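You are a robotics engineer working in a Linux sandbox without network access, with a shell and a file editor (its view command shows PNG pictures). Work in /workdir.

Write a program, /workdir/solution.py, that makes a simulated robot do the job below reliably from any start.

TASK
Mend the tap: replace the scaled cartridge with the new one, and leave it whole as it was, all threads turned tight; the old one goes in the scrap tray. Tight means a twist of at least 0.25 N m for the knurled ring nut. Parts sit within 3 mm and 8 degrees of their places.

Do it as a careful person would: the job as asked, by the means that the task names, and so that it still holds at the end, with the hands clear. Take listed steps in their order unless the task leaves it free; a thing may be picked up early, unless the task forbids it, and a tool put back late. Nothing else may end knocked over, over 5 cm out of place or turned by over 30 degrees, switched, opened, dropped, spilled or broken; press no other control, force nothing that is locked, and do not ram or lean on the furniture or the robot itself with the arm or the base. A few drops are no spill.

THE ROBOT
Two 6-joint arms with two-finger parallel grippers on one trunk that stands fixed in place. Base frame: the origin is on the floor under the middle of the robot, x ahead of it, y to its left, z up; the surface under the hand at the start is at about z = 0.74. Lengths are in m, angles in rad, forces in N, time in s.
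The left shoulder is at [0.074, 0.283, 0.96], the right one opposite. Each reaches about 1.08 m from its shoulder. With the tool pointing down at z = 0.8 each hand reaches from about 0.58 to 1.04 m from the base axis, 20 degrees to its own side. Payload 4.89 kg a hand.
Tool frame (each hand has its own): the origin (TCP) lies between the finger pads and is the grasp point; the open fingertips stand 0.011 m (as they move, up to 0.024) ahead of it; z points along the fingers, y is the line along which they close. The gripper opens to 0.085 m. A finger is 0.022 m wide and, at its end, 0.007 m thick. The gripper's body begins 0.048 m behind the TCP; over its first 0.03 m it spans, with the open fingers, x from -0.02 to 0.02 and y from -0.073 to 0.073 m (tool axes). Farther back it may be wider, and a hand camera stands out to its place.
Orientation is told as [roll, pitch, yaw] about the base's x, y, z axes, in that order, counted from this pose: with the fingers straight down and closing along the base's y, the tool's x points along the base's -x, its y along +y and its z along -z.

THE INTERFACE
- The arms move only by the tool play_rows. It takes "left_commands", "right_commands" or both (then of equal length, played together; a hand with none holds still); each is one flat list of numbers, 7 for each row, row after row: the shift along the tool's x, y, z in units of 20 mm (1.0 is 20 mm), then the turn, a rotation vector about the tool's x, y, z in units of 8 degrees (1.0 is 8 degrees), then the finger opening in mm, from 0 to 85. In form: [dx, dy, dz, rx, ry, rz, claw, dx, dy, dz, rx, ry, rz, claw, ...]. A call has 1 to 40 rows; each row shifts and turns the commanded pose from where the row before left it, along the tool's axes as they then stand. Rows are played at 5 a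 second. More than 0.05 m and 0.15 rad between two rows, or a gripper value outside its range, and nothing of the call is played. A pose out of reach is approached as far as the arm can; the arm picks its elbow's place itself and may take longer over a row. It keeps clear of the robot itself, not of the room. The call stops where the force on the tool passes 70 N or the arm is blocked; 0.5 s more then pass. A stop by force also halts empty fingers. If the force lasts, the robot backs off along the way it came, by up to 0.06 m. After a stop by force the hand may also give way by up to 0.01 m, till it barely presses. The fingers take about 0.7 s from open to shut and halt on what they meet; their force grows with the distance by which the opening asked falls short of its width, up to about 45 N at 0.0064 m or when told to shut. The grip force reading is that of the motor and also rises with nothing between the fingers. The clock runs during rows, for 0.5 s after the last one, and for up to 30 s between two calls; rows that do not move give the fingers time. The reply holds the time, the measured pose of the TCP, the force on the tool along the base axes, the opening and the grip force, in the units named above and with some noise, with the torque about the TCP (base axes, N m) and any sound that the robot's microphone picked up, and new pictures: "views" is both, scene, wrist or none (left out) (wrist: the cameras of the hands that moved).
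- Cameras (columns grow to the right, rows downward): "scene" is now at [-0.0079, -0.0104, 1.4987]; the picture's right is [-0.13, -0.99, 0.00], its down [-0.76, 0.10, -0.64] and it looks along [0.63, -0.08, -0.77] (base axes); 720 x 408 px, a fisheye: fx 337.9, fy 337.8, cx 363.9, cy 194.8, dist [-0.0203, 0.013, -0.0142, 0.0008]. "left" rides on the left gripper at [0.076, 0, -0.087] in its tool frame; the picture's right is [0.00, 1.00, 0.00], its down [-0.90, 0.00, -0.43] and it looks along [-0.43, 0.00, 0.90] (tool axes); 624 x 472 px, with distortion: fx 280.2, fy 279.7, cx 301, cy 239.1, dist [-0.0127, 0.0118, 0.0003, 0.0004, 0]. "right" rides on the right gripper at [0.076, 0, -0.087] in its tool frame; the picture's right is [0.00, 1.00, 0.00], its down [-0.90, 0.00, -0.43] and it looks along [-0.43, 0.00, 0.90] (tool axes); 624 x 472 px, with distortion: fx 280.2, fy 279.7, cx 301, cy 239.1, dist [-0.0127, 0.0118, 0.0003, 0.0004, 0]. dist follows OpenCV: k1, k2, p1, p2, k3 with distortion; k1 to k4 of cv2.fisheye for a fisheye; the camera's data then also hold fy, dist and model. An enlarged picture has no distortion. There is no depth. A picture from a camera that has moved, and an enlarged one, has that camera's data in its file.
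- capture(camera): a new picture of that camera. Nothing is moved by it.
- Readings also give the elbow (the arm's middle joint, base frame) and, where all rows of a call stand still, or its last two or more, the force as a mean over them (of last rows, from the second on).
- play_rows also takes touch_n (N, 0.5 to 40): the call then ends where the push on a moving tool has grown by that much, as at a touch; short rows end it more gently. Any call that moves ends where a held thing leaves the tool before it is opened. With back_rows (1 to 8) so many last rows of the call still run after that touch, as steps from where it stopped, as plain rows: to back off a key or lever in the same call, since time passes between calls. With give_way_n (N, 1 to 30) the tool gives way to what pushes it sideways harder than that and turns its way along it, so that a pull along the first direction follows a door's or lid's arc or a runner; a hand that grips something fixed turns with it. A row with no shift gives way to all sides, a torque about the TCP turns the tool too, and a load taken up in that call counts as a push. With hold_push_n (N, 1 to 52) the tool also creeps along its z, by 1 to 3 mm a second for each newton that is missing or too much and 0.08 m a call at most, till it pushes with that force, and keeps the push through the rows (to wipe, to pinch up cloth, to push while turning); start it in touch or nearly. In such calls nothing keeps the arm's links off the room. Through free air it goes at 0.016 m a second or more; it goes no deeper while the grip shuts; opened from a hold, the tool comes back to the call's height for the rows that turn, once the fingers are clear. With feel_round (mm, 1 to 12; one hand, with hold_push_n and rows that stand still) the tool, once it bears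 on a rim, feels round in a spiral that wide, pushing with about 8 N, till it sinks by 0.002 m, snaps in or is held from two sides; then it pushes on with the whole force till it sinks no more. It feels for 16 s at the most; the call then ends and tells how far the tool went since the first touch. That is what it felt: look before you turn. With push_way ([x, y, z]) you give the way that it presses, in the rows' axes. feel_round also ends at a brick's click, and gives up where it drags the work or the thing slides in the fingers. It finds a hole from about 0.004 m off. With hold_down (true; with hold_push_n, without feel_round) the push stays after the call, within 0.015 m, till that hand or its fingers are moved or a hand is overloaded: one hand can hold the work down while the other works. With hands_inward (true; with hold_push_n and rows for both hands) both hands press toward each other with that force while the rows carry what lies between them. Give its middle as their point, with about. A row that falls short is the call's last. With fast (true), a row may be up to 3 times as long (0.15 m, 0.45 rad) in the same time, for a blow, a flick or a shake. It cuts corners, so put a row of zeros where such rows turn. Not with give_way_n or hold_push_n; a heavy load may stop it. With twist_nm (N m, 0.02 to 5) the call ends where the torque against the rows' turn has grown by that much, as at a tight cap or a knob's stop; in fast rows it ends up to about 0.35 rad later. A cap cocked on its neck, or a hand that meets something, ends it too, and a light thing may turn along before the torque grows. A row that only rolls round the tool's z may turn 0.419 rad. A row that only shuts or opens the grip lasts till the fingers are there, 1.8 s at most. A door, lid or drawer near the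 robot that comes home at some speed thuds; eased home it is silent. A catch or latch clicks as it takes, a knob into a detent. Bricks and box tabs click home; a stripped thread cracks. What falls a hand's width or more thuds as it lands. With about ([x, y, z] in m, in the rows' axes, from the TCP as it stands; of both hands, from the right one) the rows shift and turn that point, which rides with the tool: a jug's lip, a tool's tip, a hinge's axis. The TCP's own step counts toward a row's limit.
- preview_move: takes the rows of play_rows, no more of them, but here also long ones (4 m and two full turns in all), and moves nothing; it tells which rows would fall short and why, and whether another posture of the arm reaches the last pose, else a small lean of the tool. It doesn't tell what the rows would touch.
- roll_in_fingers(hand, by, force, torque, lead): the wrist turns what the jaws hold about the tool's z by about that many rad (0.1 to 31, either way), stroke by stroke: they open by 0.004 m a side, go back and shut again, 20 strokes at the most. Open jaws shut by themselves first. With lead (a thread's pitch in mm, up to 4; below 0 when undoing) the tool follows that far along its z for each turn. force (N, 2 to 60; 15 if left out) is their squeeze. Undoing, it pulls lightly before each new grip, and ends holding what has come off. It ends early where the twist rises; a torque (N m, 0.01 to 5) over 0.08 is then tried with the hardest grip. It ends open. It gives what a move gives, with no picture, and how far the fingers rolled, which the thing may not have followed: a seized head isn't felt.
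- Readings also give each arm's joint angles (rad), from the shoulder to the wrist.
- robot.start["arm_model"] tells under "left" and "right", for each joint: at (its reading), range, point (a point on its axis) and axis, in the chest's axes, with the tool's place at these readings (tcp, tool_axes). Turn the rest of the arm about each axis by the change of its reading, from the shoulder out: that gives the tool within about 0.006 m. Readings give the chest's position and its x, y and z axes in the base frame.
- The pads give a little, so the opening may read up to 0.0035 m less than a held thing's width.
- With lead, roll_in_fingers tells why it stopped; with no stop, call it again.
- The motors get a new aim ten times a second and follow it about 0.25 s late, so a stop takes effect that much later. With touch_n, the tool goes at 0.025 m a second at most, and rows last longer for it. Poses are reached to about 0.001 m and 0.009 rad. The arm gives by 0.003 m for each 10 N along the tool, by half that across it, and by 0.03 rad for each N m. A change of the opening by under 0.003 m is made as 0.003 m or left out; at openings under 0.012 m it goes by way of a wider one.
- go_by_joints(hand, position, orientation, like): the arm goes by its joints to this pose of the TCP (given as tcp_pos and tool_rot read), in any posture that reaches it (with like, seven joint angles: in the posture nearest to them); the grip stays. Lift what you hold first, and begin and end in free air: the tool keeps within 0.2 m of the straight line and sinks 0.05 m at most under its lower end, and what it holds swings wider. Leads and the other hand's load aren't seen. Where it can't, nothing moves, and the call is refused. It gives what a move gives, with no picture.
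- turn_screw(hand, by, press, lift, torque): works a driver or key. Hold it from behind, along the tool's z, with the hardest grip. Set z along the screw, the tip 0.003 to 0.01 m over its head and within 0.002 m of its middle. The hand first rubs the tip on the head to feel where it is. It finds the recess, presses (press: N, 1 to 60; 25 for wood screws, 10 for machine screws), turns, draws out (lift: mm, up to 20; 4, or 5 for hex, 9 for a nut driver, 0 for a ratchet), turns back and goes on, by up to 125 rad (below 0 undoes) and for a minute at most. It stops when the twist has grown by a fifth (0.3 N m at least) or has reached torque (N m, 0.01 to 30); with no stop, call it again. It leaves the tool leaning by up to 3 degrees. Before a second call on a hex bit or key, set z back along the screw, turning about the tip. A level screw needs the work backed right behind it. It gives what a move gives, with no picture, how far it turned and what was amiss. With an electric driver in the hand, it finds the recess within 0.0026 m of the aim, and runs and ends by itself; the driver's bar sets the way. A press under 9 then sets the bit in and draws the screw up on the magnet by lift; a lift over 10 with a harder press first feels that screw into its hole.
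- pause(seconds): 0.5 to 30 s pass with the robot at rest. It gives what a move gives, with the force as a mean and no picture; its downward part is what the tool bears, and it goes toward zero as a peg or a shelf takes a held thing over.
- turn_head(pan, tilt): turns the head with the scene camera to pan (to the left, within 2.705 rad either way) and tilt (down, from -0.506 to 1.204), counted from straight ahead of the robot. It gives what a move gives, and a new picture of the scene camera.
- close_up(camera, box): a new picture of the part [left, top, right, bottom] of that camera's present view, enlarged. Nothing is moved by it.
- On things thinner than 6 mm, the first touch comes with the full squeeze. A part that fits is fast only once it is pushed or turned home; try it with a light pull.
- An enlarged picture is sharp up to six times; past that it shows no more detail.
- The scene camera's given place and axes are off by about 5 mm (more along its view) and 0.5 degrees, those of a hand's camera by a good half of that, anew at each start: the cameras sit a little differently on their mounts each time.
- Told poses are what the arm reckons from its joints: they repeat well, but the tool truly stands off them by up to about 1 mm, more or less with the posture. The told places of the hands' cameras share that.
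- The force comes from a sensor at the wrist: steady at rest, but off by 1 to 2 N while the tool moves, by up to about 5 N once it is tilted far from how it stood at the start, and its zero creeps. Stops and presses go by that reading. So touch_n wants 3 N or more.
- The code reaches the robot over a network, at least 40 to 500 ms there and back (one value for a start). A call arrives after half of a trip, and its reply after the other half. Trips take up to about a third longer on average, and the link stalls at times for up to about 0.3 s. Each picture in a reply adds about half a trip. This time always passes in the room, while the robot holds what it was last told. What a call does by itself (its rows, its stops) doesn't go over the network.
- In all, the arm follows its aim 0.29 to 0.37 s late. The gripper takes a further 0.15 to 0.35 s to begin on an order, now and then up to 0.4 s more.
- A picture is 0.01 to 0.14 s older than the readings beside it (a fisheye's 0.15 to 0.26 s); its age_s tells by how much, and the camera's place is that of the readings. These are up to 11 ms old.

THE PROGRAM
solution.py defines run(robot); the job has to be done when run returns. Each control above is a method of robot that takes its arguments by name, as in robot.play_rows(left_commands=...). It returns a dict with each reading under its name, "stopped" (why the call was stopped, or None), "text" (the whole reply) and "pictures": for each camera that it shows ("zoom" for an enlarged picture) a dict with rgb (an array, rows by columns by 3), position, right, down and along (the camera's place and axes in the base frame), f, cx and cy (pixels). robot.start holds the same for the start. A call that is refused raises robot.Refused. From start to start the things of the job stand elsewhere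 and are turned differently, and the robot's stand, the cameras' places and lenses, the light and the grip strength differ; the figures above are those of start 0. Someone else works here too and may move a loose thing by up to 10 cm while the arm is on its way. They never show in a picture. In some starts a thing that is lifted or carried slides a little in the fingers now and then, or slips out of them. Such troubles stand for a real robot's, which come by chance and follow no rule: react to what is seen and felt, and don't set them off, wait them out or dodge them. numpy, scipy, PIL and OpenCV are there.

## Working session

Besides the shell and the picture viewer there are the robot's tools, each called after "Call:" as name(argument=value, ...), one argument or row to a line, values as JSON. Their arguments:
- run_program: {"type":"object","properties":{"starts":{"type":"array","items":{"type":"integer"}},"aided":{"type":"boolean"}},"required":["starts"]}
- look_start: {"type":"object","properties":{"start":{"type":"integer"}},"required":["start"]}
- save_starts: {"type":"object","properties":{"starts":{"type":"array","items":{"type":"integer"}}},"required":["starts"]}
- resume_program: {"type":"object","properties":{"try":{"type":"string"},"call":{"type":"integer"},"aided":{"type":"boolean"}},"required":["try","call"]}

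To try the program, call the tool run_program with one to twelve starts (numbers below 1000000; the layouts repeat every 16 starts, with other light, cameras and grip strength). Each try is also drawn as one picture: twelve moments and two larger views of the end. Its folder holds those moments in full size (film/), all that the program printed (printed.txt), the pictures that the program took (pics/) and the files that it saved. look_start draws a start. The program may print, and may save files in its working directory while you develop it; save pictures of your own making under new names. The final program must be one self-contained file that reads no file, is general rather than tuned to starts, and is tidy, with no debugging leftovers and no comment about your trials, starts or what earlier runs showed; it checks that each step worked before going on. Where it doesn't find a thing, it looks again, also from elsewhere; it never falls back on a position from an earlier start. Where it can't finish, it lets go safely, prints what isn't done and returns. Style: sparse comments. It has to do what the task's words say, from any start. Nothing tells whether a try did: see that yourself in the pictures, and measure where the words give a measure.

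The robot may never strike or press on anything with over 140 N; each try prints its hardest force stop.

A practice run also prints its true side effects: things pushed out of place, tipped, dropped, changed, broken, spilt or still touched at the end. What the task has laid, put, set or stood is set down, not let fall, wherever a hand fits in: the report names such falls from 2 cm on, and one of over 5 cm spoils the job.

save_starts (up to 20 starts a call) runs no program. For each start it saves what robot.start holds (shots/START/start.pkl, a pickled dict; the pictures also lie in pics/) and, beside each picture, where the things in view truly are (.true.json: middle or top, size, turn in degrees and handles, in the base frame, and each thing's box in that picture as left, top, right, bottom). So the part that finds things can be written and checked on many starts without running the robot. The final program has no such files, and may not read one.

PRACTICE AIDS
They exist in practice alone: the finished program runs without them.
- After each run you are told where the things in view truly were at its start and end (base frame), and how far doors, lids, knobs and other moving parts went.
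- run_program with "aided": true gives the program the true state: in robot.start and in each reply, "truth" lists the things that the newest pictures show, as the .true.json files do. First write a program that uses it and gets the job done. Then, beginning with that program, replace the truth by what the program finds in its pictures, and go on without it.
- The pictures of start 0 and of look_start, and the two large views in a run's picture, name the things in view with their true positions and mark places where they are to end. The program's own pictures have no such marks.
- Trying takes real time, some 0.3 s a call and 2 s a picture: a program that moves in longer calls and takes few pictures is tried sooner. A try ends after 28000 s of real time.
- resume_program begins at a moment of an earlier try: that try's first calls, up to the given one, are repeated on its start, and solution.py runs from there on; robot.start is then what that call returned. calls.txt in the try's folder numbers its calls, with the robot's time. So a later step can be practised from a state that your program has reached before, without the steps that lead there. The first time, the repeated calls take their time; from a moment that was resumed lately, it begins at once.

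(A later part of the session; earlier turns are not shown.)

```bash
cd /workdir && cat dev/src/3_arm.py dev/src/4_bench.py
```

```text
# Arms. A hand's pose has its origin at the TCP, z toward the wrist and the camera on the side of -x.

FLIP = np.array([-1.0, 1.0, -1.0])
CAMERA = Pose([-0.076, 0, 0.087], np.diag(FLIP) @ turn(y=-25.5 * DEG) @ turn(z=90 * DEG))
OPEN = 0.085


def fingertip(opening):
    """How far the fingertips stand ahead of the TCP."""
    return np.sqrt(0.0575 ** 2 - (0.037 - (OPEN - opening) / 2) ** 2) - 0.033


def hand_spheres(opening):
    y, z = opening / 2 / MM, -fingertip(opening) / MM
    finger = [(-7, y + 4, z + 4, 4), (7, y + 4, z + 4, 4), (-6, y + 6, z + 18, 6), (6, y + 6, z + 18, 6),
              (0, y + 11, z + 42, 13), (0, 32 + y / 2, 55, 20), (0, 38, 85, 24)]
    body = [(0, 0, 80, 32), (0, 0, 115, 40), (0, 0, 155, 42), (0, 0, 195, 44), (-50, 0, 125, 24), (-82, 0, 99, 33)]
    return np.vstack([finger, np.multiply(finger, [1, -1, 1, 1]), body]) * MM


class Arm:
    def __init__(self, robot, name):
        self.robot, self.name, self.side = robot, name, 1 if name == 'left' else -1
        self.base = np.array([0.06, 0.42 * self.side, 0.96])
        self.rest = Pose([0.69, 0.41 * self.side, 1.2], turn(z=-65 * DEG * self.side) @ turn(y=-15 * DEG))
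        lens = robot.start['pictures'][name]
        self.f, self.middle, self.size = lens['f'], np.array([lens['cx'], lens['cy']]), lens['rgb'].shape[1::-1]
        self.correction, self.snapped = Pose(), False
        self.read(robot.start)
        self.aim, self.claw = self.pose, OPEN
        self.load = self.held = self.mate = None

    def read(self, reply):
        R = Rotation.from_euler('xyz', reply[self.name + '_tool_rot']).as_matrix()
        self.pose = Pose(reply[self.name + '_tcp_pos'], R)
        self.push, self.twist = reply[self.name + '_wrist_force'][2], reply[self.name + '_moment'][2]
        self.opening = reply[self.name + '_opening']
        self.snapped |= 'snap' in str(reply.get('heard'))
        if reply.get('stopped'):  # a stop ends the push of both hands
            self.aim = self.pose

    @property
    def overhang(self):
        """How far the fingertips stand out beyond the held part."""
        return max(0.0, fingertip(self.opening) + self.held(self.load.shape.points)[:, 2].min())

    def posture(self, pose):
        """The arm's plane (out, left, up), the axis of the second wrist joint and the roll of the last one."""
        reach = pose(0.242 * UP) - self.base
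        plane = turn(z=heading(reach) + self.side * np.arcsin(min(1, 0.134 / norm(reach[:2])))).T
        x, y, _ = plane[1] @ pose.R
        return plane, pose.R @ [y, -x, 0], np.arctan2(x, y)

    def links(self, pose):
        """The arm as spheres (x, y, z, radius), or None where the pose is out of reach."""
        (_, left, _), axis, roll = self.posture(pose)
        wrist, inward = pose(0.242 * UP), -0.134 * self.side * left
        end = wrist - 0.1 * axis / norm(axis) - inward
        span = norm(end - self.base)
        if not 0.2 < span < 0.811 or abs(roll) > 2.95 or norm(axis) < 0.35:
            return None
        way, along = (end - self.base) / span, (span ** 2 + 0.425 ** 2 - 0.392 ** 2) / (2 * span)
        elbow = self.base + along * way + np.sqrt(0.425 ** 2 - along ** 2) * np.cross(way, left)
        runs = ((self.base + inward, elbow + inward, 9, 0.052), (elbow + inward, elbow, 3, 0.068),
                (elbow, end, 9, 0.043), (end, end + inward, 3, 0.06), (wrist, wrist, 1, 0.06))
        return np.vstack([np.linspace([*a, radius], [*b, radius], n) for a, b, n, radius in runs])

    def reaches(self, pose):
        return self.links(pose) is not None

    def spheres(self, pose, opening=None):
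        links = self.links(pose)
        if links is None:
            return None
        hand = hand_spheres(self.opening if self.load else self.claw if opening is None else opening)
        if self.load:
            hand = np.vstack([hand, np.pad(self.held(self.load.shape.points[::2]), ((0, 0), (0, 1)))])
        return np.vstack([links, np.c_[pose(hand[:, :3]), hand[:, 3]]])

    def line(self, a, b, step):
        """Poses on the straight way from a to b, turning the way round that the wrist allows."""
        ends = []
        for pose in (a, b):
            plane, _, roll = self.posture(pose)
            wound = heading(plane[0]) + roll
            ends.append(np.r_[pose.p, pose.lean[:2], wound + wrap(pose.yaw - wound)])
        change = ends[1] - ends[0]
        n = int(max(norm(change[:3]) / step, (norm(change[3:5]) + abs(change[5])) / 0.145)) + 1
        return [Pose(v[:3], turn(*v[3:5]) @ turn(z=v[5])) for v in np.linspace(*ends, n + 1)[1:]]

    def play(self, poses, **options):
        """Plays the poses as rows; tells whether a touch or twist that was asked for ended them."""
        while poses:
            rows, done = [], 40
            for pose in poses[:done]:
                step, self.aim = self.aim.inv * pose, pose
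                rows += [*step.p * FLIP / 0.02, *step.rotvec * FLIP / (8 * DEG), self.claw / MM]
            reply = self.robot.play_rows(**{self.name + '_commands': np.round(rows, 6).tolist()}, **options)
            self.read(reply)
            self.mate.read(reply)
            stopped = reply['stopped']
            if 'hold_push_n' in options:
                self.aim = self.pose
            if self.load and self.opening < self.claw + 1.2 * MM:
                part, self.load = self.load, None
                part.pose = standing(self.pose(self.held.p), TABLE, 0)
                raise Setback(f'the {part.name} slipped out of the fingers')
            if stopped and 'left the tool' in stopped:  # also said of a thing that the fingertips only pressed on
                done = np.argmin([norm(pose(CAMERA.p) - self.pose(CAMERA.p)) for pose in poses[:done]])
            elif stopped and ('asked' in stopped or 'feel_round' in options):
                return True
            elif stopped:
                raise Setback(f'the {self.name} arm was stopped: {stopped}')
            poses = poses[done:]
        return False

    def glide(self, goal, step=0.02, **options):
        return self.play(self.line(self.aim, goal, step), **options)

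    def follow(self, poses):
        """Moves through free air and makes sure of arriving."""
        goal = poses[-1]
        self.play(poses)
        for tolerance in (0.6 * MM, 2 * MM, 3 * MM):
            miss = goal.inv * self.pose
            if norm(miss.p) < tolerance and norm(miss.rotvec) < 0.005 + 10 * tolerance:
                return
            if abs(self.push) > 15:
                break
            self.aim = self.pose if norm(miss.rotvec) > 0.008 else Pose(self.pose.p, self.aim.R)
            self.glide(goal)
        self.aim = self.pose
        raise Setback(f'the {self.name} arm fell short of its goal')

    def roll(self, angle, rise=0.0, step=0.41, **options):
        shares = np.linspace(0, 1, int(abs(angle) / step) + 2)[1:]
        return self.play([self.aim.screwed(k * rise, k * angle) for k in shares], **options)

    def press(self, force, lowest):
        """Presses down with the force, or until the TCP is that low."""
        for _ in range(4):
            if self.push < force - 3 and self.pose.p[2] > lowest:
                self.glide(self.aim + (self.push - force) / 2300 * UP, 0.0025)

    def ease(self):
        self.glide(self.aim + (self.pose.p[2] - self.aim.p[2]) * UP, 0.01)

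    def grip(self, opening):
        self.claw = min(opening, OPEN)
        self.play([self.aim])

    def look(self, points, margin):
        """An enlarged picture that holds the points, with a margin round them."""
        Q = (self.pose * CAMERA).inv(points)
        depth = np.maximum(Q[:, 2:], 0.03)
        low, high = ((Q[:, :2] - margin) / depth).min(0), ((Q[:, :2] + margin) / depth).max(0)
        low = np.clip(self.middle + self.f * low, 0, np.subtract(self.size, 100))
        high = np.clip(self.middle + self.f * high, low + 100, self.size)
        reply = self.robot.close_up(camera=self.name, box=[int(v) for v in (*low, *high)])
        return View(reply['pictures']['zoom'], self.correction)

    def calibrate(self):
        """Finds how the camera sits on its mount from where it sees the open fingers."""
        view = self.look(self.pose(FINGERS.points), 0.015)
        hand = Pose(self.pose.p, (view.camera * CAMERA.inv).R)
        score, seen = search([view], FINGERS, [hand], (0.008, 0.008, 0.012), MM,
                             [0.005] * 3 + [0.001, 0.001, 0.005], view.camera.R)
        if score > 0.4:
            self.correction = view.camera.inv * hand * seen.inv * view.camera
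        return score > 0.4


# The bench: what stands where, and how the arms get about

ON_TABLE = (0.01, 0.01, 0.0001, 0.005, 0.005, 0.1)
LOOSE = (0.005, 0.005, 0.005, 0.1, 0.1, 0.1)
WOOD, RED, BLUE = (0.25, 0.04, -0.29), (0.5, -0.23, -0.27), (-0.35, -0.05, 0.4)
OVER_TAP = TABLE + 0.203
CRUISE = TABLE + np.array([0.13, 0.205, 0.24, 0.32, 0.42])
CLUTTER = 0.13  # the height allowed for things of unknown shape


class Thing:
    def __init__(self, name, shape):
        self.name, self.shape, self.pose = name, shape, None

    def distance(self, P):
        return self.shape.distance(self.pose.inv(P))


class Part(Thing):
    """Measures in mm. seat: the height of its foot when fitted; hold: that of the TCP over its foot."""

    def __init__(self, name, shape, width, height, seat, hold):
        super().__init__(name, shape)
        self.width, self.height, self.seat, self.hold = np.multiply([width, height, seat, hold], MM)
        self.keyed = shape in (LEVER, CARTRIDGE)
        self.middle = min(self.height / 2, 0.025) * UP

    def resting(self, place, level, R, middle):
        """Its pose when it lies that way round on a level, with this middle over the place."""
        return Pose([*(place - R @ middle)[:2], level - (self.shape.edges[:, :3] @ R[2]).min()], R)

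    def attitudes(self):
        """The ways round in which it can come to rest."""
        if self.shape is LEVER:
            sides = [turn(y=9.5 * DEG) @ turn(x=a * DEG) for a in (-90, 90)]
            return [turn(z=a) @ R for R in (np.eye(3), turn(y=183 * DEG), *sides) for a in fan(180, 8)]
        if self.shape is CARTRIDGE:
            sides = [turn(y=90 * DEG) @ turn(z=a * DEG) for a in (150, 180, 210)]
            return [turn(z=a) @ R for R in (np.eye(3), *sides) for a in fan(180, 10)]
        return [np.eye(3), turn(y=np.pi)] + [turn(z=a) @ turn(y=90 * DEG) for a in fan(180, 10)]


class Bench:
    def __init__(self, robot):
        self.robot, self.mishaps = robot, (Setback, robot.Refused)
        self.arms = left, right = Arm(robot, 'left'), Arm(robot, 'right')
        left.mate, right.mate = right, left
        self.tap, self.tray = Thing('tap', TAP), Thing('scrap tray', TRAY)
        self.dish, self.leaflet = Thing('dish', DISH), Thing('leaflet', LEAFLET)
        self.lever = Part('lever', LEVER, 47.5, 26.5, 150, 23.2)
        self.dome = Part('dome', DOME, 55, 36.8, 112, 25.3)
        self.nut = Part('ring nut', NUT, 48.3, 25.4, 114.5, 24.5)
        self.old = Part('old cartridge', CARTRIDGE, 35, 64, 100, 50)
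        self.new = Part('new cartridge', CARTRIDGE, 35, 64, 100, 47.5)
        self.parts = [self.lever, self.dome, self.nut, self.old, self.new]
        self.restack([self.old, self.nut, self.dome, self.lever])
        self.history, self.step_start = [], 0  # all overviews, and the one that the present step began with
        self.close_views, self.failed_grips, self.tap_seen_by = [], [], None
        self.from_clutter = np.zeros(GRID.shape[:2])

    def restack(self, parts):
        self.stack, self.tap.shape = parts, TAP
        for part in parts:
            self.tap.shape = self.tap.shape.topped(part.shape, part.seat)

    def seat(self, part):
        return self.tap.pose.screwed(part.seat)

    def on_tap(self, part):
        return norm((part.pose.p - self.tap.pose.p)[:2]) < 0.025

    def level(self, place):
        """The height of what a loose part rests on at that place."""
        floors = (self.tap, 0.025), (self.dish, 0.004), (self.tray, 0.004)
        return TABLE + max(height * (thing.distance([[*place[:2], TABLE]])[0] < MM) for thing, height in floors)

    def obstacles(self, but=None):
        away = [but, *self.stack, *[arm.load for arm in self.arms]]
        return [t for t in (self.tap, self.tray, self.dish, self.leaflet, *self.parts) if t.pose and t not in away]

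    # Getting about

    def gaps(self, arm, poses, openings=repeat(None), rolls=(0,)):
        """For each pose, how far each bit of the arm stays from everything else; -1 where it is out of reach.

        The other arm counts once for each of the rolls of its hand."""
        bodies = list(map(arm.spheres, poses, openings))
        reached = [body is not None for body in bodies]
        if not any(reached):
            return -np.ones((len(poses), 1))
        P, radius = np.split(np.array([body for body in bodies if body is not None]), [3], -1)
        distances = [thing.distance(P) for thing in self.obstacles()] + [P[..., 2] - TABLE]
        distances.append(np.hypot(lookup(self.from_clutter, P), np.maximum(P[..., 2] - TABLE - CLUTTER, 0)))
        for roll in rolls:
            other = arm.mate.spheres(arm.mate.aim.screwed(angle=roll))
            if other is not None:
                distances.append((cdist(P.reshape(-1, 3), other[:, :3]) - other[:, 3]).min(1).reshape(P.shape[:2]))
        gaps = -np.ones((len(poses), P.shape[1]))
        gaps[reached] = np.min(distances, 0) - radius[..., 0]
        return gaps

    @staticmethod
    def cramp(gaps, least=0.0):
        """How tight a squeeze each pose is; infinite where it does not fit."""
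        squeeze = (np.maximum(1 - gaps / 0.04, 0) ** 3).sum(1) + 20 * (gaps.min(1) < 0)
        return np.where(gaps.min(1) > least, squeeze, np.inf)

    def route(self, arm, goal):
        """The poses along the best way to the goal, or None if no way is clear."""
        step = 0.03 if arm.load else 0.045
        least = min(0.0, max(-0.02, self.gaps(arm, [arm.aim]).min() - MM))
        leave, arrive = ([[]] + [[pose + (z - pose.p[2]) * UP] for z in CRUISE if z > pose.p[2] + 0.01]
                         for pose in (arm.aim, goal))
        lowest, way = np.inf, None
        for first, last in product(leave, arrive):
            stops = [arm.aim, *first, *last, goal]
            rows, checked = ([pose for a, b in zip(stops, stops[1:]) for pose in arm.line(a, b, length)]
                             for length in (step, 0.015))
            if len(rows) < lowest:
                cost = len(rows) + 4 * self.cramp(self.gaps(arm, checked), least).sum()
                if cost < lowest:
                    lowest, way = cost, rows
        return way

    def travel(self, arm, *goals):
        """Goes to the first of the goals to which a way is clear."""
        rows = next(filter(None, (self.route(arm, goal) for goal in goals)), None)
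        if not rows:
            raise Setback(f'the {arm.name} arm finds no clear way')
< truncated lines 304-339 >
...N_TABLE) for view in views[1:])
        pose = pose if score > 0.25 else guesses[0]
        return standing(pose.p, pose.p[2], pose.yaw)

    def find(self, thing, *signs):
        views = self.history[-1]
        score, pose = self.by_colour(views, thing.shape, *signs)
        for arm in self.arms:
            if score < 0.25:
                self.visit(arm, standing((0.6, 0.15 * arm.side), 1.25, 0))
                score, pose = self.by_colour([arm.look(arm.pose(FINGERS.points), 1.0)], thing.shape, *signs)
        if score < 0.25:
            raise Setback(f'the {thing.name} is nowhere to be seen')
        thing.pose = self.by_hands(views, thing.shape, [pose])

    def unmoved(self, thing):
        if not thing.pose:
            return False
        score, pose = best(search([view], thing.shape, [thing.pose], (0.018, 0.018, 0), 0.003, ON_TABLE)
                           for view in self.history[-1][1:])
        return score > 0.25 and norm(pose.p - thing.pose.p) < 0.008 and abs(wrap(pose.yaw - thing.pose.yaw)) < 3 * DEG

    def survey(self):
        views = self.overview()
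        if not self.unmoved(self.tap):
            self.tap_seen_by = None
            self.find(self.tap, WOOD, 0.15, 0.025, fan(180, 8))
        if not self.unmoved(self.tray):
            self.find(self.tray, RED, 0.13, 0.015, fan(90, 9))
        if not self.new.pose:
            self.find(self.new, BLUE, 0.035, 0.03, fan(180, 90), TABLE + 0.004)
        if not self.unmoved(self.dish):
            guesses = [standing((self.dish.pose or self.new.pose).p, TABLE, a) for a in fan(45, 9)]
            self.dish.pose = self.by_hands(views, DISH, guesses, 0.11 if self.dish.pose else 0.036)
        if not self.unmoved(self.leaflet):
            guesses = [standing((0.5, y), TABLE, a) for y in (-0.3, 0, 0.3) for a in fan(48, 4)]
            score, pose = search(views[:1], LEAFLET, guesses, (0.25, 0.15, 0), 0.008, ON_TABLE, keep=8)
            self.leaflet.pose = self.by_hands(views, LEAFLET, [pose]) if score > 0.35 else None
        self.chart(views)

    def chart(self, views):
        """Maps the bare table, and how far each place is from clutter or the table's edge."""
        bare = np.zeros(GRID.shape[:2], bool)
        for view in views:
            plain = (norm(view.tint, axis=2) < 0.1) & (view.edge_distance(view.strength > 0.7) > 2)
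            bare |= view.plan(plain & (view.rgb.mean(2) > 55)) > 0.9
        known = np.min([thing.distance(GRID + 0.004 * UP) for thing in self.obstacles()], 0)
        patches, _ = ndimage.label(ndimage.binary_opening(bare, iterations=3) | (known < 0.035))
        table = patches == lookup(patches, self.tap.pose.p)
        self.from_clutter = ndimage.distance_transform_edt(~ndimage.binary_opening(~table, iterations=2)) * CELL

    # Looking closely

    def face(self, arm, thing, target, z, yaws):
        """Goes to where the hand's camera sees the target past the fingers; tells whether there is such a place."""
        toward = (arm.base - target) * [1, 1, 0] / norm((arm.base - target)[:2])
        ahead = Pose([0.04 if arm.load else 0, 0, 0])
        for back, rise in ((0, 0), (0.02, 0), (0, 0.05), (0.05, 0.02), (-0.04, 0.02), (0, 0.11), (0.1, 0.06),
                           (0.16, 0.11), (0, 0.2), (0.24, 0.2)):
            poses = [standing(target + back * toward, z + rise, yaw) * ahead for yaw in yaws]
            for pose, gap in zip(poses, self.gaps(arm, poses).min(1)):
                eye = pose(CAMERA.p)
                x, y, depth = (target - eye) @ pose.R * [1, 1, -1]
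                sight = np.linspace(eye, target + 0.03 * (eye - target) / norm(eye - target), 25)
                if (gap > 0.008 and -0.05 < x / depth < 0.85 and abs(y / depth) < 0.5
                        and all(t.distance(sight).min() > 0.005 for t in self.obstacles(thing))
                        and (rows := self.route(arm, pose))):
                    arm.follow(rows)
                    return True
        return False

    def inspect(self, arm, thing, guesses, middle, z, yaw, extent, step, spread):
        """Finds a thing from two sides, the second time with the hand at the given yaw. middle: the point to aim at."""
        self.withdraw(arm.mate)
        views, score, pose = [], 0.0, guesses[0]
        for turns in ((150, -150, 120, -120, 90, -90, 60, -60), (0, 30, -30, 60, -60, 100, -100, 140, -140)):
            if not self.face(arm, thing, pose(middle), z, yaw + np.multiply(turns, DEG)):
                continue
            views.append(arm.look(pose(thing.shape.points), 0.012 + extent[0] * (not views)))
            score, pose = search(views, thing.shape, guesses, extent, step, spread if views[1:] else ON_TABLE)
            if score < 0.15:
                break
            guesses = [pose] + [guess + (pose(middle) - guess(middle)) for guess in guesses]
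            extent, step = (0.003, 0.003, 0.003), 1.5 * MM
        self.close_views = views
        fits = [settle([view], thing.shape, pose, (MM, MM, 1e-5, 0.003, 0.003, 0.02), 0.7 * MM) for view in views]
        if not fits:
            return 0.0, pose
        return min(s for s, _ in fits), pose + (np.mean([p(middle) for _, p in fits], 0) - pose(middle))

    def measure_tap(self, arm):
        top = (self.stack[-1].seat + self.stack[-1].height / 2 if self.stack else 0.115) * UP
        guesses = [self.tap.pose.screwed(angle=a) for a in fan(4, 4)]
        score, pose = self.inspect(arm, self.tap, guesses, top, OVER_TAP, self.tap.pose.yaw,
                                   (0.02, 0.02, 0), 0.002, ON_TABLE)
        if score < 0.2:
            raise Setback('the tap is not as it was last seen')
        self.tap.pose, self.tap_seen_by = standing(pose(top), TABLE, pose.yaw), arm

    def locate(self, arm, part, yaw):
        if part in self.stack:
            self.measure_tap(arm)
            part.pose = self.seat(part)
            return
        guesses = [part.pose.screwed(angle=a) for a in fan(42 * part.keyed, 7)]
        score, pose = self.inspect(arm, part, guesses, part.middle, self.over(part), yaw, (0.02, 0.02, 0), 0.002, LOOSE)
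        if score < (0.2 if pose.tilt < 10 * DEG else 0.15):
            raise Setback(f'the {part.name} is not where it was last seen')
        z = self.level(pose.p) if abs(pose.p[2] - self.level(pose.p)) < 0.0035 else pose.p[2]
        part.pose = pose if pose.tilt > 4 * DEG else standing(pose(part.middle), z, pose.yaw)
        if self.tray.distance(pose(part.shape.points)).min() < 0.025:
            self.tray.pose = self.glance(arm, self.tray, 0.25) or self.tray.pose
        if part is self.new and pose.tilt < 30 * DEG:
            self.find_lug(arm, part, yaw)

    def find_lug(self, arm, part, yaw):
        """Turns the pose of the new cartridge to where its white lug breaks the blue wall."""
        spots = [[turn(z=a * DEG) @ [r, 0, z] for z in (0.027, 0.029, 0.031, 0.033)]
                 for r, a in ((0.0195, -6), (0.0195, 6), (0.0175, -28), (0.0175, 28))]
        for a in (90, -90, 45, -135, None):
            contrasts = []
            for view, pose in product(self.close_views, [part.pose.screwed(angle=b) for b in fan(180, 2)]):
                if abs(heading(pose.inv(view.camera.p))) < 50 * DEG and view.shows(pose(spots)).all():
                    u, v = view.project(pose(spots)).astype(int).T
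                    blue = view.rgb[v, u, 2] > 1.5 * view.rgb[v, u, 0]
                    contrasts.append((blue[:, 2:].mean() - blue[:, :2].mean(), pose))
            contrast, pose = best(contrasts)
            if contrast > 0.7:
                _, pose = best(settle(self.close_views, CARTRIDGE, pose.screwed(angle=b), LOOSE) for b in fan(4, 4))
                part.pose = part.pose.screwed(angle=(part.pose.inv * pose).yaw)
                return
            if a and self.face(arm, part, part.pose(part.middle), self.over(part), yaw + a * DEG + fan(30, 15)):
                self.close_views.append(arm.look(part.pose(part.shape.points), 0.012))
        raise Setback('the lug of the new cartridge does not show')

    def over(self, part):
        return min(part.pose(part.shape.points)[:, 2].max() + 0.055, OVER_TAP + 0.02)

    def glance(self, arm, thing, least=0.18):
        """The thing's pose from a single picture, or None unless it is about where it should be."""
        view = arm.look(thing.pose(thing.shape.points), 0.02)
        score, pose = search([view], thing.shape, [thing.pose], (0.012, 0.012, 0), 0.002, ON_TABLE)
        return pose if score > least else None

    def change(self, earlier):
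        """How much each place on the table differs between an earlier overview and the latest one."""
        plan = 0
        for before, now in zip(earlier, self.history[-1]):
            a, b = (np.log(cv2.GaussianBlur(view.rgb, (0, 0), 1.5) + np.float32(35)) for view in (before, now))
            b -= np.median(b - a, (0, 1))
            excess = np.max([cv2.erode(x, np.ones((3, 3))) - y for x, y in ((a, b), (b, a), (-a, -b), (-b, -a))], 0)
            plan += now.plan(excess.max(2) > 0.12, 0.015)
        return ndimage.gaussian_filter(plan, 0.015 / CELL)

    def likely_places(self, part):
        open_table = np.all([other.distance(GRID + 0.015 * UP) > 0.02 for other in self.obstacles(part)
                             if other in self.parts] + [GRID[..., 0] > 0.45, norm(GRID[..., :2], axis=2) < 1.15], 0)
        ever = self.change(self.history[0]) * open_table
        lately = np.minimum(ever, self.change(self.history[self.step_start]))
        places = [(0.1 - 0.05 * lookup(lately, place), place) for place in peaks(lately, 0.25, 0.06, 4)]
        places += [(0.15, place) for place in peaks(ever, 0.25, 0.06, 5)]
        places += [(0.08, part.pose.p), (0.2, self.tray.pose.p), (0.2, self.dish.pose.p)]
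        places += [(0.2, self.tap.pose(turn(z=a) @ [0.07, 0, 0])) for a in fan(180, 60)]
        if all(other.shape is not part.shape for other in self.stack):
            places.append((-1 if self.on_tap(part) else 0.17, self.tap.pose.p))
        distinct = []
        for _, place in sorted(places, key=lambda entry: entry[0] + 0.4 * norm((entry[1] - part.pose.p)[:2])):
            if all(norm((place - other)[:2]) > 0.035 for other in [self.tap.pose.p, *distinct] if other is not place):
                distinct.append(place)
        return distinct

    def fit_resting(self, views, part, place):
        """The best fit of a loose part that lies flat near a place; at the tap's own place, on top of the tap."""
        guesses = [part.resting(place, self.level(place), R, part.shape.points.mean(0)) for R in part.attitudes()]
        extent, spread = (0.042, 0.042, 0), LOOSE if views[1:] else ON_TABLE
        if place is self.tap.pose.p:
            guesses = [self.seat(part).screwed(0.015, a) for a in fan(180 * part.keyed, 10)]
            extent, spread = (0.009, 0.009, 0.021), LOOSE
        score, pose = search(views, part.shape, guesses, extent, 0.003, spread, keep=16)
        return best([(score, pose), search(views, part.shape, [pose], [0.0045] * 3, 1.5 * MM, LOOSE)])

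    def fit_leaning(self, views, part, middle):
        """The best fit of a part in any attitude: first of its round body, then of its turn about that."""
        guesses = [Pose(middle, turn(z=a) @ turn(y=tilt)) * Pose(-part.middle) for tilt in np.linspace(0, np.pi, 14)
                   for a in np.linspace(0, 2 * np.pi, int(26 * np.sin(tilt)) + 1, endpoint=False)]
        body = HUB if part is self.lever else part.shape
        _, pose = search(views, body, guesses, (0.044, 0.044, 0.016), 0.004, LOOSE, keep=40)
        flipped = pose * Pose(2 * part.middle, turn(x=np.pi))
        guesses = [guess.screwed(angle=a) for guess in (pose, flipped) for a in fan(180 * part.keyed, 6)]
        return search(views, part.shape, guesses, [0.0045] * 3, 1.5 * MM, LOOSE, keep=8)

    def look_for(self, part, place):
        """Looks at a place from three sides; gives the score and the pose of the part's best fit."""
        perched, change = place is self.tap.pose.p, self.change(self.history[0])
        suspected = self.on_tap(part) if perched else lookup(change, place) > 0.6
        height = TABLE + part.seat + part.middle[2] + 0.015 if perched else self.level(place) + 0.026
        z = OVER_TAP + 0.01 if norm((place - self.tap.pose.p)[:2]) < 0.13 else 0
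        views, score, pose = [], 0.0, None
        for arm, a in product(sorted(self.arms, key=lambda arm: norm(arm.base - place)), fan(120, 120)):
            target = np.r_[place[:2], height]
            if views and not a:
                break
            self.withdraw(arm.mate)
            if self.face(arm, part, target, max(z, height + 0.075), heading(place - arm.base) + a + fan(60, 20)):
                views.append(arm.look([target], 0.055 + norm(np.ptp(part.shape.points, axis=0)) / 3))
                for thing in [] if perched else self.obstacles(part):
                    views[-1].ignore(thing.shape, thing.pose, TABLE + 0.035)
                score, pose = self.fit_resting(views, part, place)
                if score < 0.13 and not suspected:
                    break
                if score > 0.2 and not perched:
                    place = pose(part.shape.points).mean(0)
        if score < 0.3 and views[1:] and (suspected or perched):
            score, pose = best([(score, pose), self.fit_leaning(views, part, target)])
        if score < 0.13 or not self.has_room(part, pose):
            return 0.0, pose
        score *= np.mean([view.shows(pose(part.shape.points)) for view in views]) * (1 if views[1:] else 0.7)
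        return score * (1 if perched or lookup(change, pose(part.middle)) > 0.6 else 0.6), pose

    def has_room(self, part, pose):
        P, others = pose(part.shape.points), self.obstacles(part)[1:]
        twin = any(norm(p.pose(p.middle) - pose(part.middle)) < 0.025 for p in others if p in self.parts)
        x, y, z = self.seat(part).inv(pose(part.middle)) - part.middle
        sunk = np.hypot(x, y) < 0.025 and z < -0.006
        return not (twin or sunk) and np.min([P[:, 2] - TABLE] + [thing.distance(P) for thing in others]) > -0.006

    def seek(self, part):
        """Finds a part that has been moved or has fallen, whichever way round it lies."""
        fits = []
        for place in self.likely_places(part):
            fits.append(self.look_for(part, place))
            if best(fits)[0] > 0.275 - 0.008 * len(fits):
                break
        if best(fits)[0] < 0.16:
            raise Setback(f'the {part.name} is lost')
        part.pose = best(fits)[1]
        self.chart(self.history[-1])

    def keep_track(self, handled):
        """Looks the table over, and finds anew the loose parts that somebody else has moved."""
        self.survey()
        change = self.change(self.history[self.step_start])
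        for part in self.obstacles(handled):
            if part in self.parts and lookup(change, part.pose(part.middle)) > 1.4:
                self.seek(part)
```

```bash
cd /workdir && cat dev/src/5_job.py
```

```text
# The repair

THREAD = 0.002 / (2 * np.pi)  # the nut's travel for each radian
ENGAGED = 0.0065  # the length of thread that it runs on
STROKE = 300 * DEG
BLADE = 0.0215  # the width of the lever's arm
HOLD = 17  # N, with which the other hand holds the tap down
TIGHT = 0.45  # N m, with a margin over the 0.25 that are asked


class Repair(Bench):

    # Taking hold

    def grips(self, part):
        """Ways to take the part from above: the hand's pose, the width between the fingers and a cost."""
        pose = part.pose
        if part in self.stack:
            return [(pose.screwed(part.hold), part.width, 0)]
        frames, pinches = [], []
        if abs(pose.tilt - 90 * DEG) > 40 * DEG:
            top = Pose(part.hold * UP) if pose.tilt < 90 * DEG else Pose((part.height - 0.025) * UP, turn(x=np.pi))
            flats = fan(180, 15) + 7.5 * DEG if part.shape is CARTRIDGE else fan(180, 30)
            frames = [((pose * top).screwed(angle=a), part.width, 6 * abs(np.sin(a)) * part.keyed)
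                      for a in flats if not part.keyed or abs(np.sin(a)) < 0.65]
        if abs(pose.tilt - 90 * DEG) < 50 * DEG:
            low, across = 0.002 if part is self.lever else 0.01, np.cross(UP, pose.R[:, 2])
            pinches = [(low * UP, across, 0.008, part.width, 0), ((low + 0.01) * UP, across, 0.008, part.width, 10),
                       (part.height / 2 * UP, pose.R[:, 2], 0.008, part.height, 30)]
        if part is self.lever:
            pinches += [((x, 0, 0.016 + 0.14 * x), pose.R[:, 1], rise, BLADE, 350 * x + 300 * rise)
                        for x in (0.048, 0.078) for rise in (0.005, 0.018)]
        for point, closing, rise, width, cost in pinches:
            R = turn(z=heading(closing) - 90 * DEG) @ turn(x=np.arctan2(closing[2], norm(closing[:2])))
            frames += [(Pose(pose(point), R).screwed(rise, a), width, cost + 3 * a) for a in (0, np.pi)]
        return [(frame * Pose(0.005 * abs(lean) * UP, turn(y=lean)), width, cost + 25 * abs(lean))
                for frame, width, cost in frames for lean in fan(45, 15)]

    @staticmethod
    def delivers(arm, held, goals):
        return held.tilt < 12 * DEG and (not goals or any(arm.reaches(goal * held.inv) for goal in goals))

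    def choose_grip(self, part, goals, arms):
        grips, options = self.grips(part), []
        for arm, spare in product(arms, (0.02, 0.008)):
            hands, widths, _ = zip(*grips)
            cramps = sum(self.cramp(self.gaps(arm, poses, np.add(widths, spare), rolls=()), -0.002)
                         for poses in (hands, [self.before(hand) for hand in hands]))
            cramps[self.gaps(arm, hands, widths, rolls=()).min(1) < -0.002] = np.inf
            for (hand, width, cost), cramp in zip(grips, cramps):
                cost += cramp + 8 * (spare < 0.02) + 12 * (not self.delivers(arm, hand.inv * part.pose, goals))
                cost += 0.5 * abs(arm.posture(hand)[2]) + 20 * norm((hand.p - arm.base)[:2])
                cost += sum(4 + 4 * (by is arm) + 9 * (claw == width + spare) + 9 * (bad.R[:, 2] @ hand.R[:, 2] > 0.98)
                            for by, bad, claw in self.failed_grips
                            if norm(bad.p - hand.p) < 0.008 and abs(bad.R[:, 1] @ hand.R[:, 1]) > 0.98)
                options.append((cost, (arm, hand, width, spare)))
        if not cheapest(options):
            raise Setback(f'no hand can get at the {part.name}')
        return cheapest(options)[0]

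    @staticmethod
    def before(hand):
        """Where the hand stands before it goes straight to this pose, and after it has left it."""
        return hand.screwed(np.clip(OVER_TAP - hand.p[2], 0.028, 0.067))

    def draw_back(self, arm):
        arm.play([pose for pose in arm.line(arm.aim, self.before(arm.aim), 0.02) if arm.reaches(pose)])

    def pick(self, part, goals):
        if part in self.stack:
            part.pose = self.seat(part)
        arm, hand, width, spare = self.choose_grip(part, goals, self.arms)
        arm.claw = width + spare
        self.locate(arm, part, hand.yaw)
        arm, hand, width, spare = self.choose_grip(part, goals, [arm])
        arm.claw = width + spare
        try:
            self.seize(arm, part, hand, width)
        except Setback:
            self.failed_grips.append((arm, hand, width + spare))
            raise
        self.let_up(arm.mate)
        ends = arm.aim + (self.before(hand).p[2] - arm.aim.p[2]) * UP, self.before(hand)
        ways = [arm.line(arm.aim, end, 0.012) for end in ends[:1 if self.on_tap(part) else 2]]
        arm.play(min(ways, key=lambda rows: self.cramp(self.gaps(arm, rows), -1).sum()))
        if self.on_tap(part):
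            self.check_load(arm)
        return arm

    def seize(self, arm, part, hand, width):
        """Grips the part and, if it is on the tap, works it loose."""
        self.travel(arm, self.before(hand))
        if arm.glide(hand, 0.005, touch_n=6):
            raise Setback(f'the fingers met something on their way to the {part.name}')
        fitted = self.on_tap(part)
        arm.grip(0 if fitted else width - 0.005)
        if abs(arm.opening - width) > 0.0036:
            raise Setback(f'the fingers missed the {part.name}')
        if fitted:
            self.hold_down(arm.mate)
            self.restack([p for p in self.stack if p is not part])
            (self.unscrew if part is self.nut else self.pull_off)(arm, part)
        arm.load, arm.held = part, hand.inv * part.pose
        arm.claw = width - 0.005

    def hold_down(self, helper):
        """Presses the tap's base onto the table with shut fingers."""
        helper.claw = 0.0
        tips = [self.tap.pose.screwed(0.03, a) * Pose([-0.05, 0, 0], turn(y=-lean * DEG))
                for a in fan(180, 15) for lean in (35, 45)]
        poses = [tip.screwed(fingertip(0) + 0.005, roll) for tip in tips for roll in fan(90, 45)]
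        cramps = sum(self.cramp(self.gaps(helper, [pose.screwed(back) for pose in poses], rolls=fan(180, 30)))
                     for back in (0, 0.06))
        costs = cramps + [2 * norm(pose(0.1 * UP) - helper.aim.p) for pose in poses]
        self.travel(helper, *[pose.screwed(0.06) for pose in cheapest(zip(costs, poses))])
        pose = helper.aim.screwed(-0.06)
        if not (helper.glide(pose, 0.005, touch_n=6) or helper.glide(pose + -0.016 * UP, 0.003, touch_n=6)):
            raise Setback("the other hand did not meet the tap's base")
        helper.press(HOLD, TABLE)

    def let_up(self, helper):
        if helper.claw == 0:
            helper.glide(helper.aim + 0.015 * UP)
            helper.glide(helper.aim.screwed(0.06), 0.03)
            self.withdraw(helper)

    def pull_off(self, arm, part):
        start = arm.aim
        arm.glide(start + 0.018 * UP, 0.0015)
        if arm.push < -7:
            arm.glide(start, 0.003)
            raise Setback(f'the {part.name} did not come off')
        if arm.opening < part.width - 0.005:
            raise Setback(f'the fingers slid off the {part.name}')

    def regrip(self, arm, roll, proud=0.0):
        """Takes the nut anew by its flats, with the wrist wound to about that roll; gives the idle push and twist."""
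        if abs(arm.push) > 6:
            arm.ease()
        arm.grip(self.nut.width + 0.014)
        arm.mate.press(HOLD, TABLE)
        rise = self.nut.pose.p[2] + proud + self.nut.hold - arm.pose.p[2]
        arm.roll(np.round((roll - arm.posture(arm.aim)[2]) / (30 * DEG)) * 30 * DEG, rise)
        idle = arm.push, arm.twist
        arm.grip(0)
        if abs(arm.opening - self.nut.width) > 0.0036:
            raise Setback('the fingers missed the ring nut')
        return idle

    def unscrew(self, arm, part):
        for strokes in range(8):
            idle, _ = self.regrip(arm, -STROKE / 2, min(strokes * STROKE * THREAD, ENGAGED))
            turned = arm.aim.screwed(THREAD * STROKE, STROKE)
            arm.roll(STROKE, THREAD * STROKE + 0.003)
            if arm.push > idle - 3 and not arm.glide(turned + 0.012 * UP, 0.002, touch_n=5):
                return
            arm.glide(turned)
        raise Setback(f'the {part.name} did not come off')

    def check_load(self, arm):
        """Looks at how the part sits in the fingers now."""
        part = arm.load
        view = arm.look((arm.pose * arm.held)(part.shape.points), 0.012)
        guesses = [arm.aim * Pose(R=turn(y=lean)) * arm.held for lean in fan(24, 4)]
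        spread = (0.005, 0.0005, 0.005, 0.005, 0.05, 0.05 if part is self.lever else 0.001)
        score, pose = search([view], part.shape, guesses, (0.014, 0, 0.018), MM, spread, arm.aim.R, keep=8)
        seen = Pose(arm.pose.p, arm.aim.R).inv * pose
        slid = arm.held.inv * seen
        if score > 0.22 and (norm(slid(part.middle) - part.middle) > 2.5 * MM or norm(slid.rotvec) > 3 * DEG):
            arm.held = seen

    def hand_over(self, giver):
        """Lets the other hand take a part by its top; gives the hand that has it afterwards."""
        taker, part = giver.mate, giver.load
        self.check_load(giver)
        tops = [(Pose(max(part.hold, 0.031) * UP, turn(z=heading(giver.held.R[1]))), part.width)]
        if part is self.lever:
            tops = [(Pose(0.031 * UP), part.width), (Pose([0.055, 0, 0.032]), BLADE)]
        options = []
        for (top, width), spin, roll in product(tops, (0, np.pi), fan(180, 15)):
            grip = top.screwed(angle=spin)
            right = Pose([0.56, 0.02, 1.17], turn(z=45 * DEG) @ turn(y=-90 * DEG) @ turn(z=roll))
            give = right if giver.side < 0 else right * (giver.held * grip).inv
            take = give * giver.held * grip
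            left = take if giver.side < 0 else give
            if min(self.gaps(giver, [give, give.screwed(0.07)], rolls=()).min(),
                   self.gaps(taker, [take, take.screwed(0.07)], rolls=()).min()) > 0.01:
                a, b = giver.spheres(give), taker.spheres(take, width + 0.012)
                if (cdist(b[:, :3], a[:, :3]) - a[:, 3] - b[:, 3:]).min() > -0.002:
                    cost = 10 * abs(left.R[0, 2] - left.R[1, 2]) - 10 * left.R[2, 2] + 100 * top.p[0]
                    cost += abs(giver.posture(give)[2]) + abs(taker.posture(take)[2])
                    options.append((cost, (give, take, grip, width)))
        if not options:
            return giver
        give, take, grip, width = cheapest(options)[0]
        self.visit(giver, give)
        taker.claw = width + 0.012
        self.travel(taker, take.screwed(0.07))
        self.check_load(giver)
        take = give * giver.held * grip
        taker.glide(take.screwed(0.07))
        if taker.glide(take, 0.005, touch_n=6):
            raise Setback('the hands met')
        taker.grip(width - 0.005)
        if abs(taker.opening - width) > 0.0036:
            raise Setback(f'the other hand missed the {part.name}')
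        giver.load, taker.load, taker.held = None, part, grip.inv
        giver.grip(giver.opening + 0.012)
        giver.glide(give.screwed(0.07))
        taker.glide(take.screwed(0.07))
        self.withdraw(giver)
        return taker

    # Putting down

    def lower(self, arm, goal):
        """Lowers the held part toward a pose until it touches; gives how far above that pose it stands."""
        hand = goal * arm.held.inv
        arm.follow(arm.line(arm.aim, hand + (arm.aim.p[2] - hand.p[2]) * UP, 0.02))
        if not arm.glide(hand + -0.03 * UP, 0.003, touch_n=4):
            raise Setback(f'the {arm.load.name} met nothing to stand on')
        return arm.pose.p[2] - hand.p[2]

    def release(self, arm):
        part, arm.load = arm.load, None
        part.pose = arm.pose * arm.held
        arm.grip(arm.opening + 0.016)
        self.draw_back(arm)

    def set_down(self, arm, goal):
        part = arm.load
        self.check_load(arm)
        if self.lower(arm, goal) > 0.007 + arm.overhang:
            raise Setback(f'something was in the way of the {part.name}')
        self.release(arm)
        part.pose = goal
        if not self.glance(arm, part):
            raise Setback(f'the {part.name} did not stay as it was put')

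    def handy(self, arm):
        """For each place on the table, the share of its surroundings where this arm can take a thing from above."""
        places, leaflet = GRID[2::5, 2::5], self.leaflet
        poses = [standing(p, TABLE + 0.04, heading(p - arm.base)) for p in places.reshape(-1, 3)]
        free = [links is not None and (not leaflet.pose or min(leaflet.distance(links[:, :3]) - links[:, 3]) > 0.025)
                for links in map(arm.links, poses)]
        free = np.kron(np.reshape(free, places.shape[:2]), np.ones((5, 5))) * (self.from_clutter > 0.06)
        return ndimage.gaussian_filter(free, 0.05 / CELL) * free

    def carry(self, arm, places, costs, height):
        """Brings the held part over the best of the places, upright if the grip allows it; gives its pose to be."""
        part, options = arm.load, []
        for attitude in turn(z=self.tap.pose.yaw + arm.held.yaw * (not part.keyed)), part.pose.R:
            for place, cost in zip(places, costs):
                goals = [part.resting(place, place[2], turn(z=a) @ attitude, part.middle) for a in fan(180, 30)]
                cramps = sum(self.cramp(self.gaps(arm, [goal * arm.held.inv + rise * UP for goal in goals]))
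                             for rise in (0.004 + arm.overhang, 0.07))
                options += zip(cost + 0.1 * cramps + 0.03 * np.arange(len(goals)), goals)
            if cheapest(options):
                break
        self.travel(arm, *[goal * arm.held.inv + height * UP for goal in cheapest(options)])
        return (arm.aim + -height * UP) * arm.held

    def park(self, arm, takers=()):
        """Sets the held part down on a free place; takers: the arms of which one must get at it there."""
        self.withdraw(arm.mate)
        handy = np.minimum(self.handy(arm), np.max([self.handy(taker) for taker in takers or [arm]], 0))
        room = np.min([thing.distance(GRID + 0.004 * UP) for thing in self.obstacles()], 0)
        merit = 2 + handy + 8 * np.minimum(room, 0.08) - 1.5 * norm((GRID - arm.aim.p)[..., :2], axis=2)
        places = peaks(merit * WORK_AREA * (handy > 0) * (room > 0.05), 0.1, 0.025, 25)
        self.set_down(arm, self.carry(arm, places, [-lookup(merit, place) for place in places], 0.035))

    def take(self, part, goals):
        return next((arm for arm in self.arms if arm.load is part), None) or self.pick(part, goals)

    def fetch(self, part, goals=()):
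        """Gets the part, by its top, into a hand that can bring it to one of the goals."""
        for _ in range(4):
            arm = self.take(part, goals)
            if self.delivers(arm, arm.held, goals) and norm(arm.held(part.middle)[:2]) < 0.012:
                return arm
            if arm.held.tilt > 50 * DEG and abs(arm.held.R[1, 2]) < 0.5:
                arm = self.hand_over(arm)
            self.park(arm, [a for a in self.arms if self.delivers(a, Pose(-part.hold * UP), goals)])
        raise Setback(f'the {part.name} could not be taken the right way up')

    # The steps

    def take_off(self, part):
        self.park(self.fetch(part))

    def scrapped(self, part):
        return part in self.obstacles() and all(abs(self.tray.pose.inv(part.pose(part.middle))) < [0.056, 0.046, 0.036])

    def scrap(self, part):
        spots = list(product((0, -0.018, 0.018, -0.036, 0.036), (0, -0.013, 0.013, -0.026, 0.026), [0.004]))
        places = self.tray.pose(spots)
        goals = [standing(place, TABLE + 0.074, a) for place in places for a in fan(180, 90)]
        arm = self.take(part, goals)
        if not self.delivers(arm, Pose(-part.hold * UP), goals):
            arm = self.fetch(part, goals)
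        self.withdraw(arm.mate)
        goal = self.carry(arm, places, 5 * norm(spots, axis=1), 0.07)
        if not self.glance(arm, self.tray, 0.25):
            raise Setback('the scrap tray is not where it was last seen')
        self.set_down(arm, goal)

    def proud(self, arm):
        """How far the held part stands above its seat."""
        return (arm.pose * arm.held).p[2] - self.seat(arm.load).p[2]

    def offer(self, arm, part):
        """Brings the held part over the tap and lowers it until it has started into its place."""
        rise = OVER_TAP - TABLE - part.seat - part.hold + 0.008
        spins = fan(0 if part.keyed else 180, 30)
        if part is self.nut:
            spins += heading(arm.posture(self.seat(part))[0][0]) + STROKE / 2 + arm.held.yaw - self.tap.pose.yaw
        hands = [self.seat(part).screwed(rise, spin) * arm.held.inv for spin in spins]
        spin = spins[np.argmin(self.cramp(self.gaps(arm, hands, rolls=())) + abs(spins - spins[0]))]
        for attempt in range(3):
            self.visit(arm, self.seat(part).screwed(rise, spin) * arm.held.inv)
            seen = self.tap_seen_by is arm and not attempt and self.glance(arm, self.tap)
            if not seen or norm(seen.p - self.tap.pose.p) > 0.004:
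                self.measure_tap(arm)
                self.travel(arm, self.seat(part).screwed(rise, spin) * arm.held.inv)
            self.check_load(arm)
            if arm.held.tilt > (4 if part is self.nut else 12) * DEG or arm.overhang > 0.002:
                break
            self.lower(arm, self.seat(part).screwed(angle=spin))
            if self.proud(arm) > 0.0125:
                arm.play([arm.aim] * 2, hold_push_n=12, feel_round=4)
            if self.proud(arm) < 0.0125:
                return
            arm.glide(arm.aim + (rise - self.proud(arm)) * UP)
        self.park(arm)
        raise Setback(f'the {part.name} did not go onto the tap')

    def push_home(self, arm, part):
        """Pushes the held part down; a cartridge is turned to and fro until its lug finds the slot."""
        start, home = arm.aim, self.seat(part).p[2]
        for a in [*fan(10, 5), 0] if part is self.new else [0]:
            if arm.aim is not start:
                arm.glide(start.screwed(angle=a))
            arm.press(30 if part is self.new else 22, home - arm.held.p[2] - 0.002)
            high = self.proud(arm)
            arm.ease()
            if high < 0.004:
                break

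    def screw_on(self, arm, part):
        self.hold_down(arm.mate)
        turned, arm.load, part.pose = 0.0, None, self.seat(part)
        for _ in range(9):
            before = arm.posture(arm.pose)[2]
            angle = -min(STROKE, before + 160 * DEG)
            arm.press(6, part.pose.p[2] - arm.held.p[2] - 0.004)
            stopped = arm.roll(angle, THREAD * angle, 0.25 if turned - angle < 5.5 * np.pi else 0.1, twist_nm=0.2)
            turned += before - arm.posture(arm.pose)[2]
            arm.ease()
            if stopped and self.tighten(arm):
                break
            self.regrip(arm, STROKE / 2, max(ENGAGED - turned * THREAD, 0))
        else:
            raise Setback('the ring nut does not come tight')
        if turned < 5 * np.pi:
            raise Setback('the ring nut jammed on its thread')
        arm.load = part

    def tighten(self, arm):
        """Turns the nut on in small steps; tells whether the twist, taken over several readings, got high enough."""
        _, idle = self.regrip(arm, 0)
        twists = [0.0] * 6
        while np.mean(twists[-6:]) < TIGHT and len(twists) < 24:
            arm.roll(-1.5 * DEG)
            twists.append(arm.twist - idle)
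        return np.mean(twists[-6:]) >= TIGHT

    def prove_seat(self, arm, part):
        """Presses on the part's top with the fingertips and checks that it is all the way down."""
        arm.claw = 0.0 if part.keyed else 0.03
        top = self.seat(part).p[2] + part.height + fingertip(arm.claw)
        hand = standing(self.tap.pose.p, top, arm.aim.yaw)
        arm.glide(hand + 0.012 * UP)
        arm.grip(arm.claw)
        arm.glide(hand + -0.006 * UP, 0.003, touch_n=4)
        for force in () if part is self.nut else (28, 42, 58):
            arm.press(force, top - 0.004)
            if arm.snapped or part is self.new and arm.pose.p[2] < top + MM:
                break
        high = arm.pose.p[2] - top
        arm.glide(hand + max(0.006, OVER_TAP - top) * UP)
        arm.grip(0.07)
        part.pose = self.seat(part).screwed(max(high, 0))
        if abs(high) > 0.0027:
            raise Setback(f'the {part.name} is not seated')

    def fit(self, part):
        if part in self.stack:
            return
        goals = [self.seat(part).screwed(OVER_TAP - TABLE - part.seat - part.hold, a)
                 for a in fan(0 if part.keyed else 180, 90)]
        if not any(arm.load for arm in self.arms) and not self.on_tap(part):
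            arm = self.choose_grip(part, goals, self.arms)[0]
            if self.tap_seen_by is not arm and self.delivers(arm, Pose(-part.hold * UP), goals):
                self.measure_tap(arm)
        arm = self.fetch(part, goals)
        arm.snapped = False
        self.offer(arm, part)
        (self.screw_on if part is self.nut else self.push_home)(arm, part)
        self.release(arm)
        self.let_up(arm.mate)
        self.prove_seat(arm, part)
        self.restack([*self.stack, part])
        self.measure_tap(arm)

    def back_out(self):
        """After a setback: frees the hands from whatever they touch, keeping hold only of a loose part."""
        for arm in sorted(self.arms, key=lambda arm: -arm.opening):
            if norm(arm.aim.p - arm.rest.p) > 2 * MM:
                if not arm.load and arm.opening > 0.004:
                    arm.ease()
                    arm.grip(arm.opening + 0.012)
                self.draw_back(arm)

    def look_over(self, _):
        self.robot.turn_head(pan=0, tilt=0.8)
        for arm in self.arms:
            arm.follow(arm.line(arm.aim, arm.rest, 0.045))
            for a in (40, -40):
                if arm.calibrate():
                    break
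                arm.glide(arm.rest.screwed(angle=a * DEG))
            if abs(wrap(arm.aim.yaw - arm.rest.yaw)) > DEG:
                arm.glide(arm.rest)
        self.survey()

    def persist(self, step, part):
        """Does a step; after a setback it takes stock and tries again."""
        self.step_start = len(self.history) - 1
        for attempt in range(10):
            try:
                if attempt and part in self.parts:
                    self.back_out()
                    self.survey()
                    if part in self.obstacles():
                        self.seek(part)
                step(part)
                break
            except self.mishaps as setback:
                print(f'Setback: {setback}')
        else:
            return part is self.old and self.scrapped(part)
        with suppress(*self.mishaps):
            if part in self.parts:
                self.keep_track(part)
        return True

    def let_go(self):
        with suppress(*self.mishaps):
            self.back_out()
        for arm in self.arms:
            with suppress(*self.mishaps):
                if arm.load:
                    self.park(arm)
            with suppress(*self.mishaps):
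                if arm.load:
                    arm.glide(arm.aim + (TABLE - arm.aim.p[2]) * UP, 0.005, touch_n=4)
                    self.release(arm)
                self.withdraw(arm)

    def steps(self):
        return [(self.look_over, self.tap), *product([self.take_off], (self.lever, self.dome, self.nut)),
                (self.scrap, self.old), *product([self.fit], (self.new, self.nut, self.dome, self.lever))]

    def work(self):
        steps = self.steps()
        while steps and self.persist(*steps[0]):
            steps.pop(0)
        if not steps and not self.scrapped(self.old) and not self.persist(self.scrap, self.old):
            steps = [(self.scrap, self.old)]
        self.let_go()
        for step, part in steps:
            print(f"Not done: {step.__name__.replace('_', ' ')} the {part.name}")


def run(robot):
    Repair(robot).work()
```

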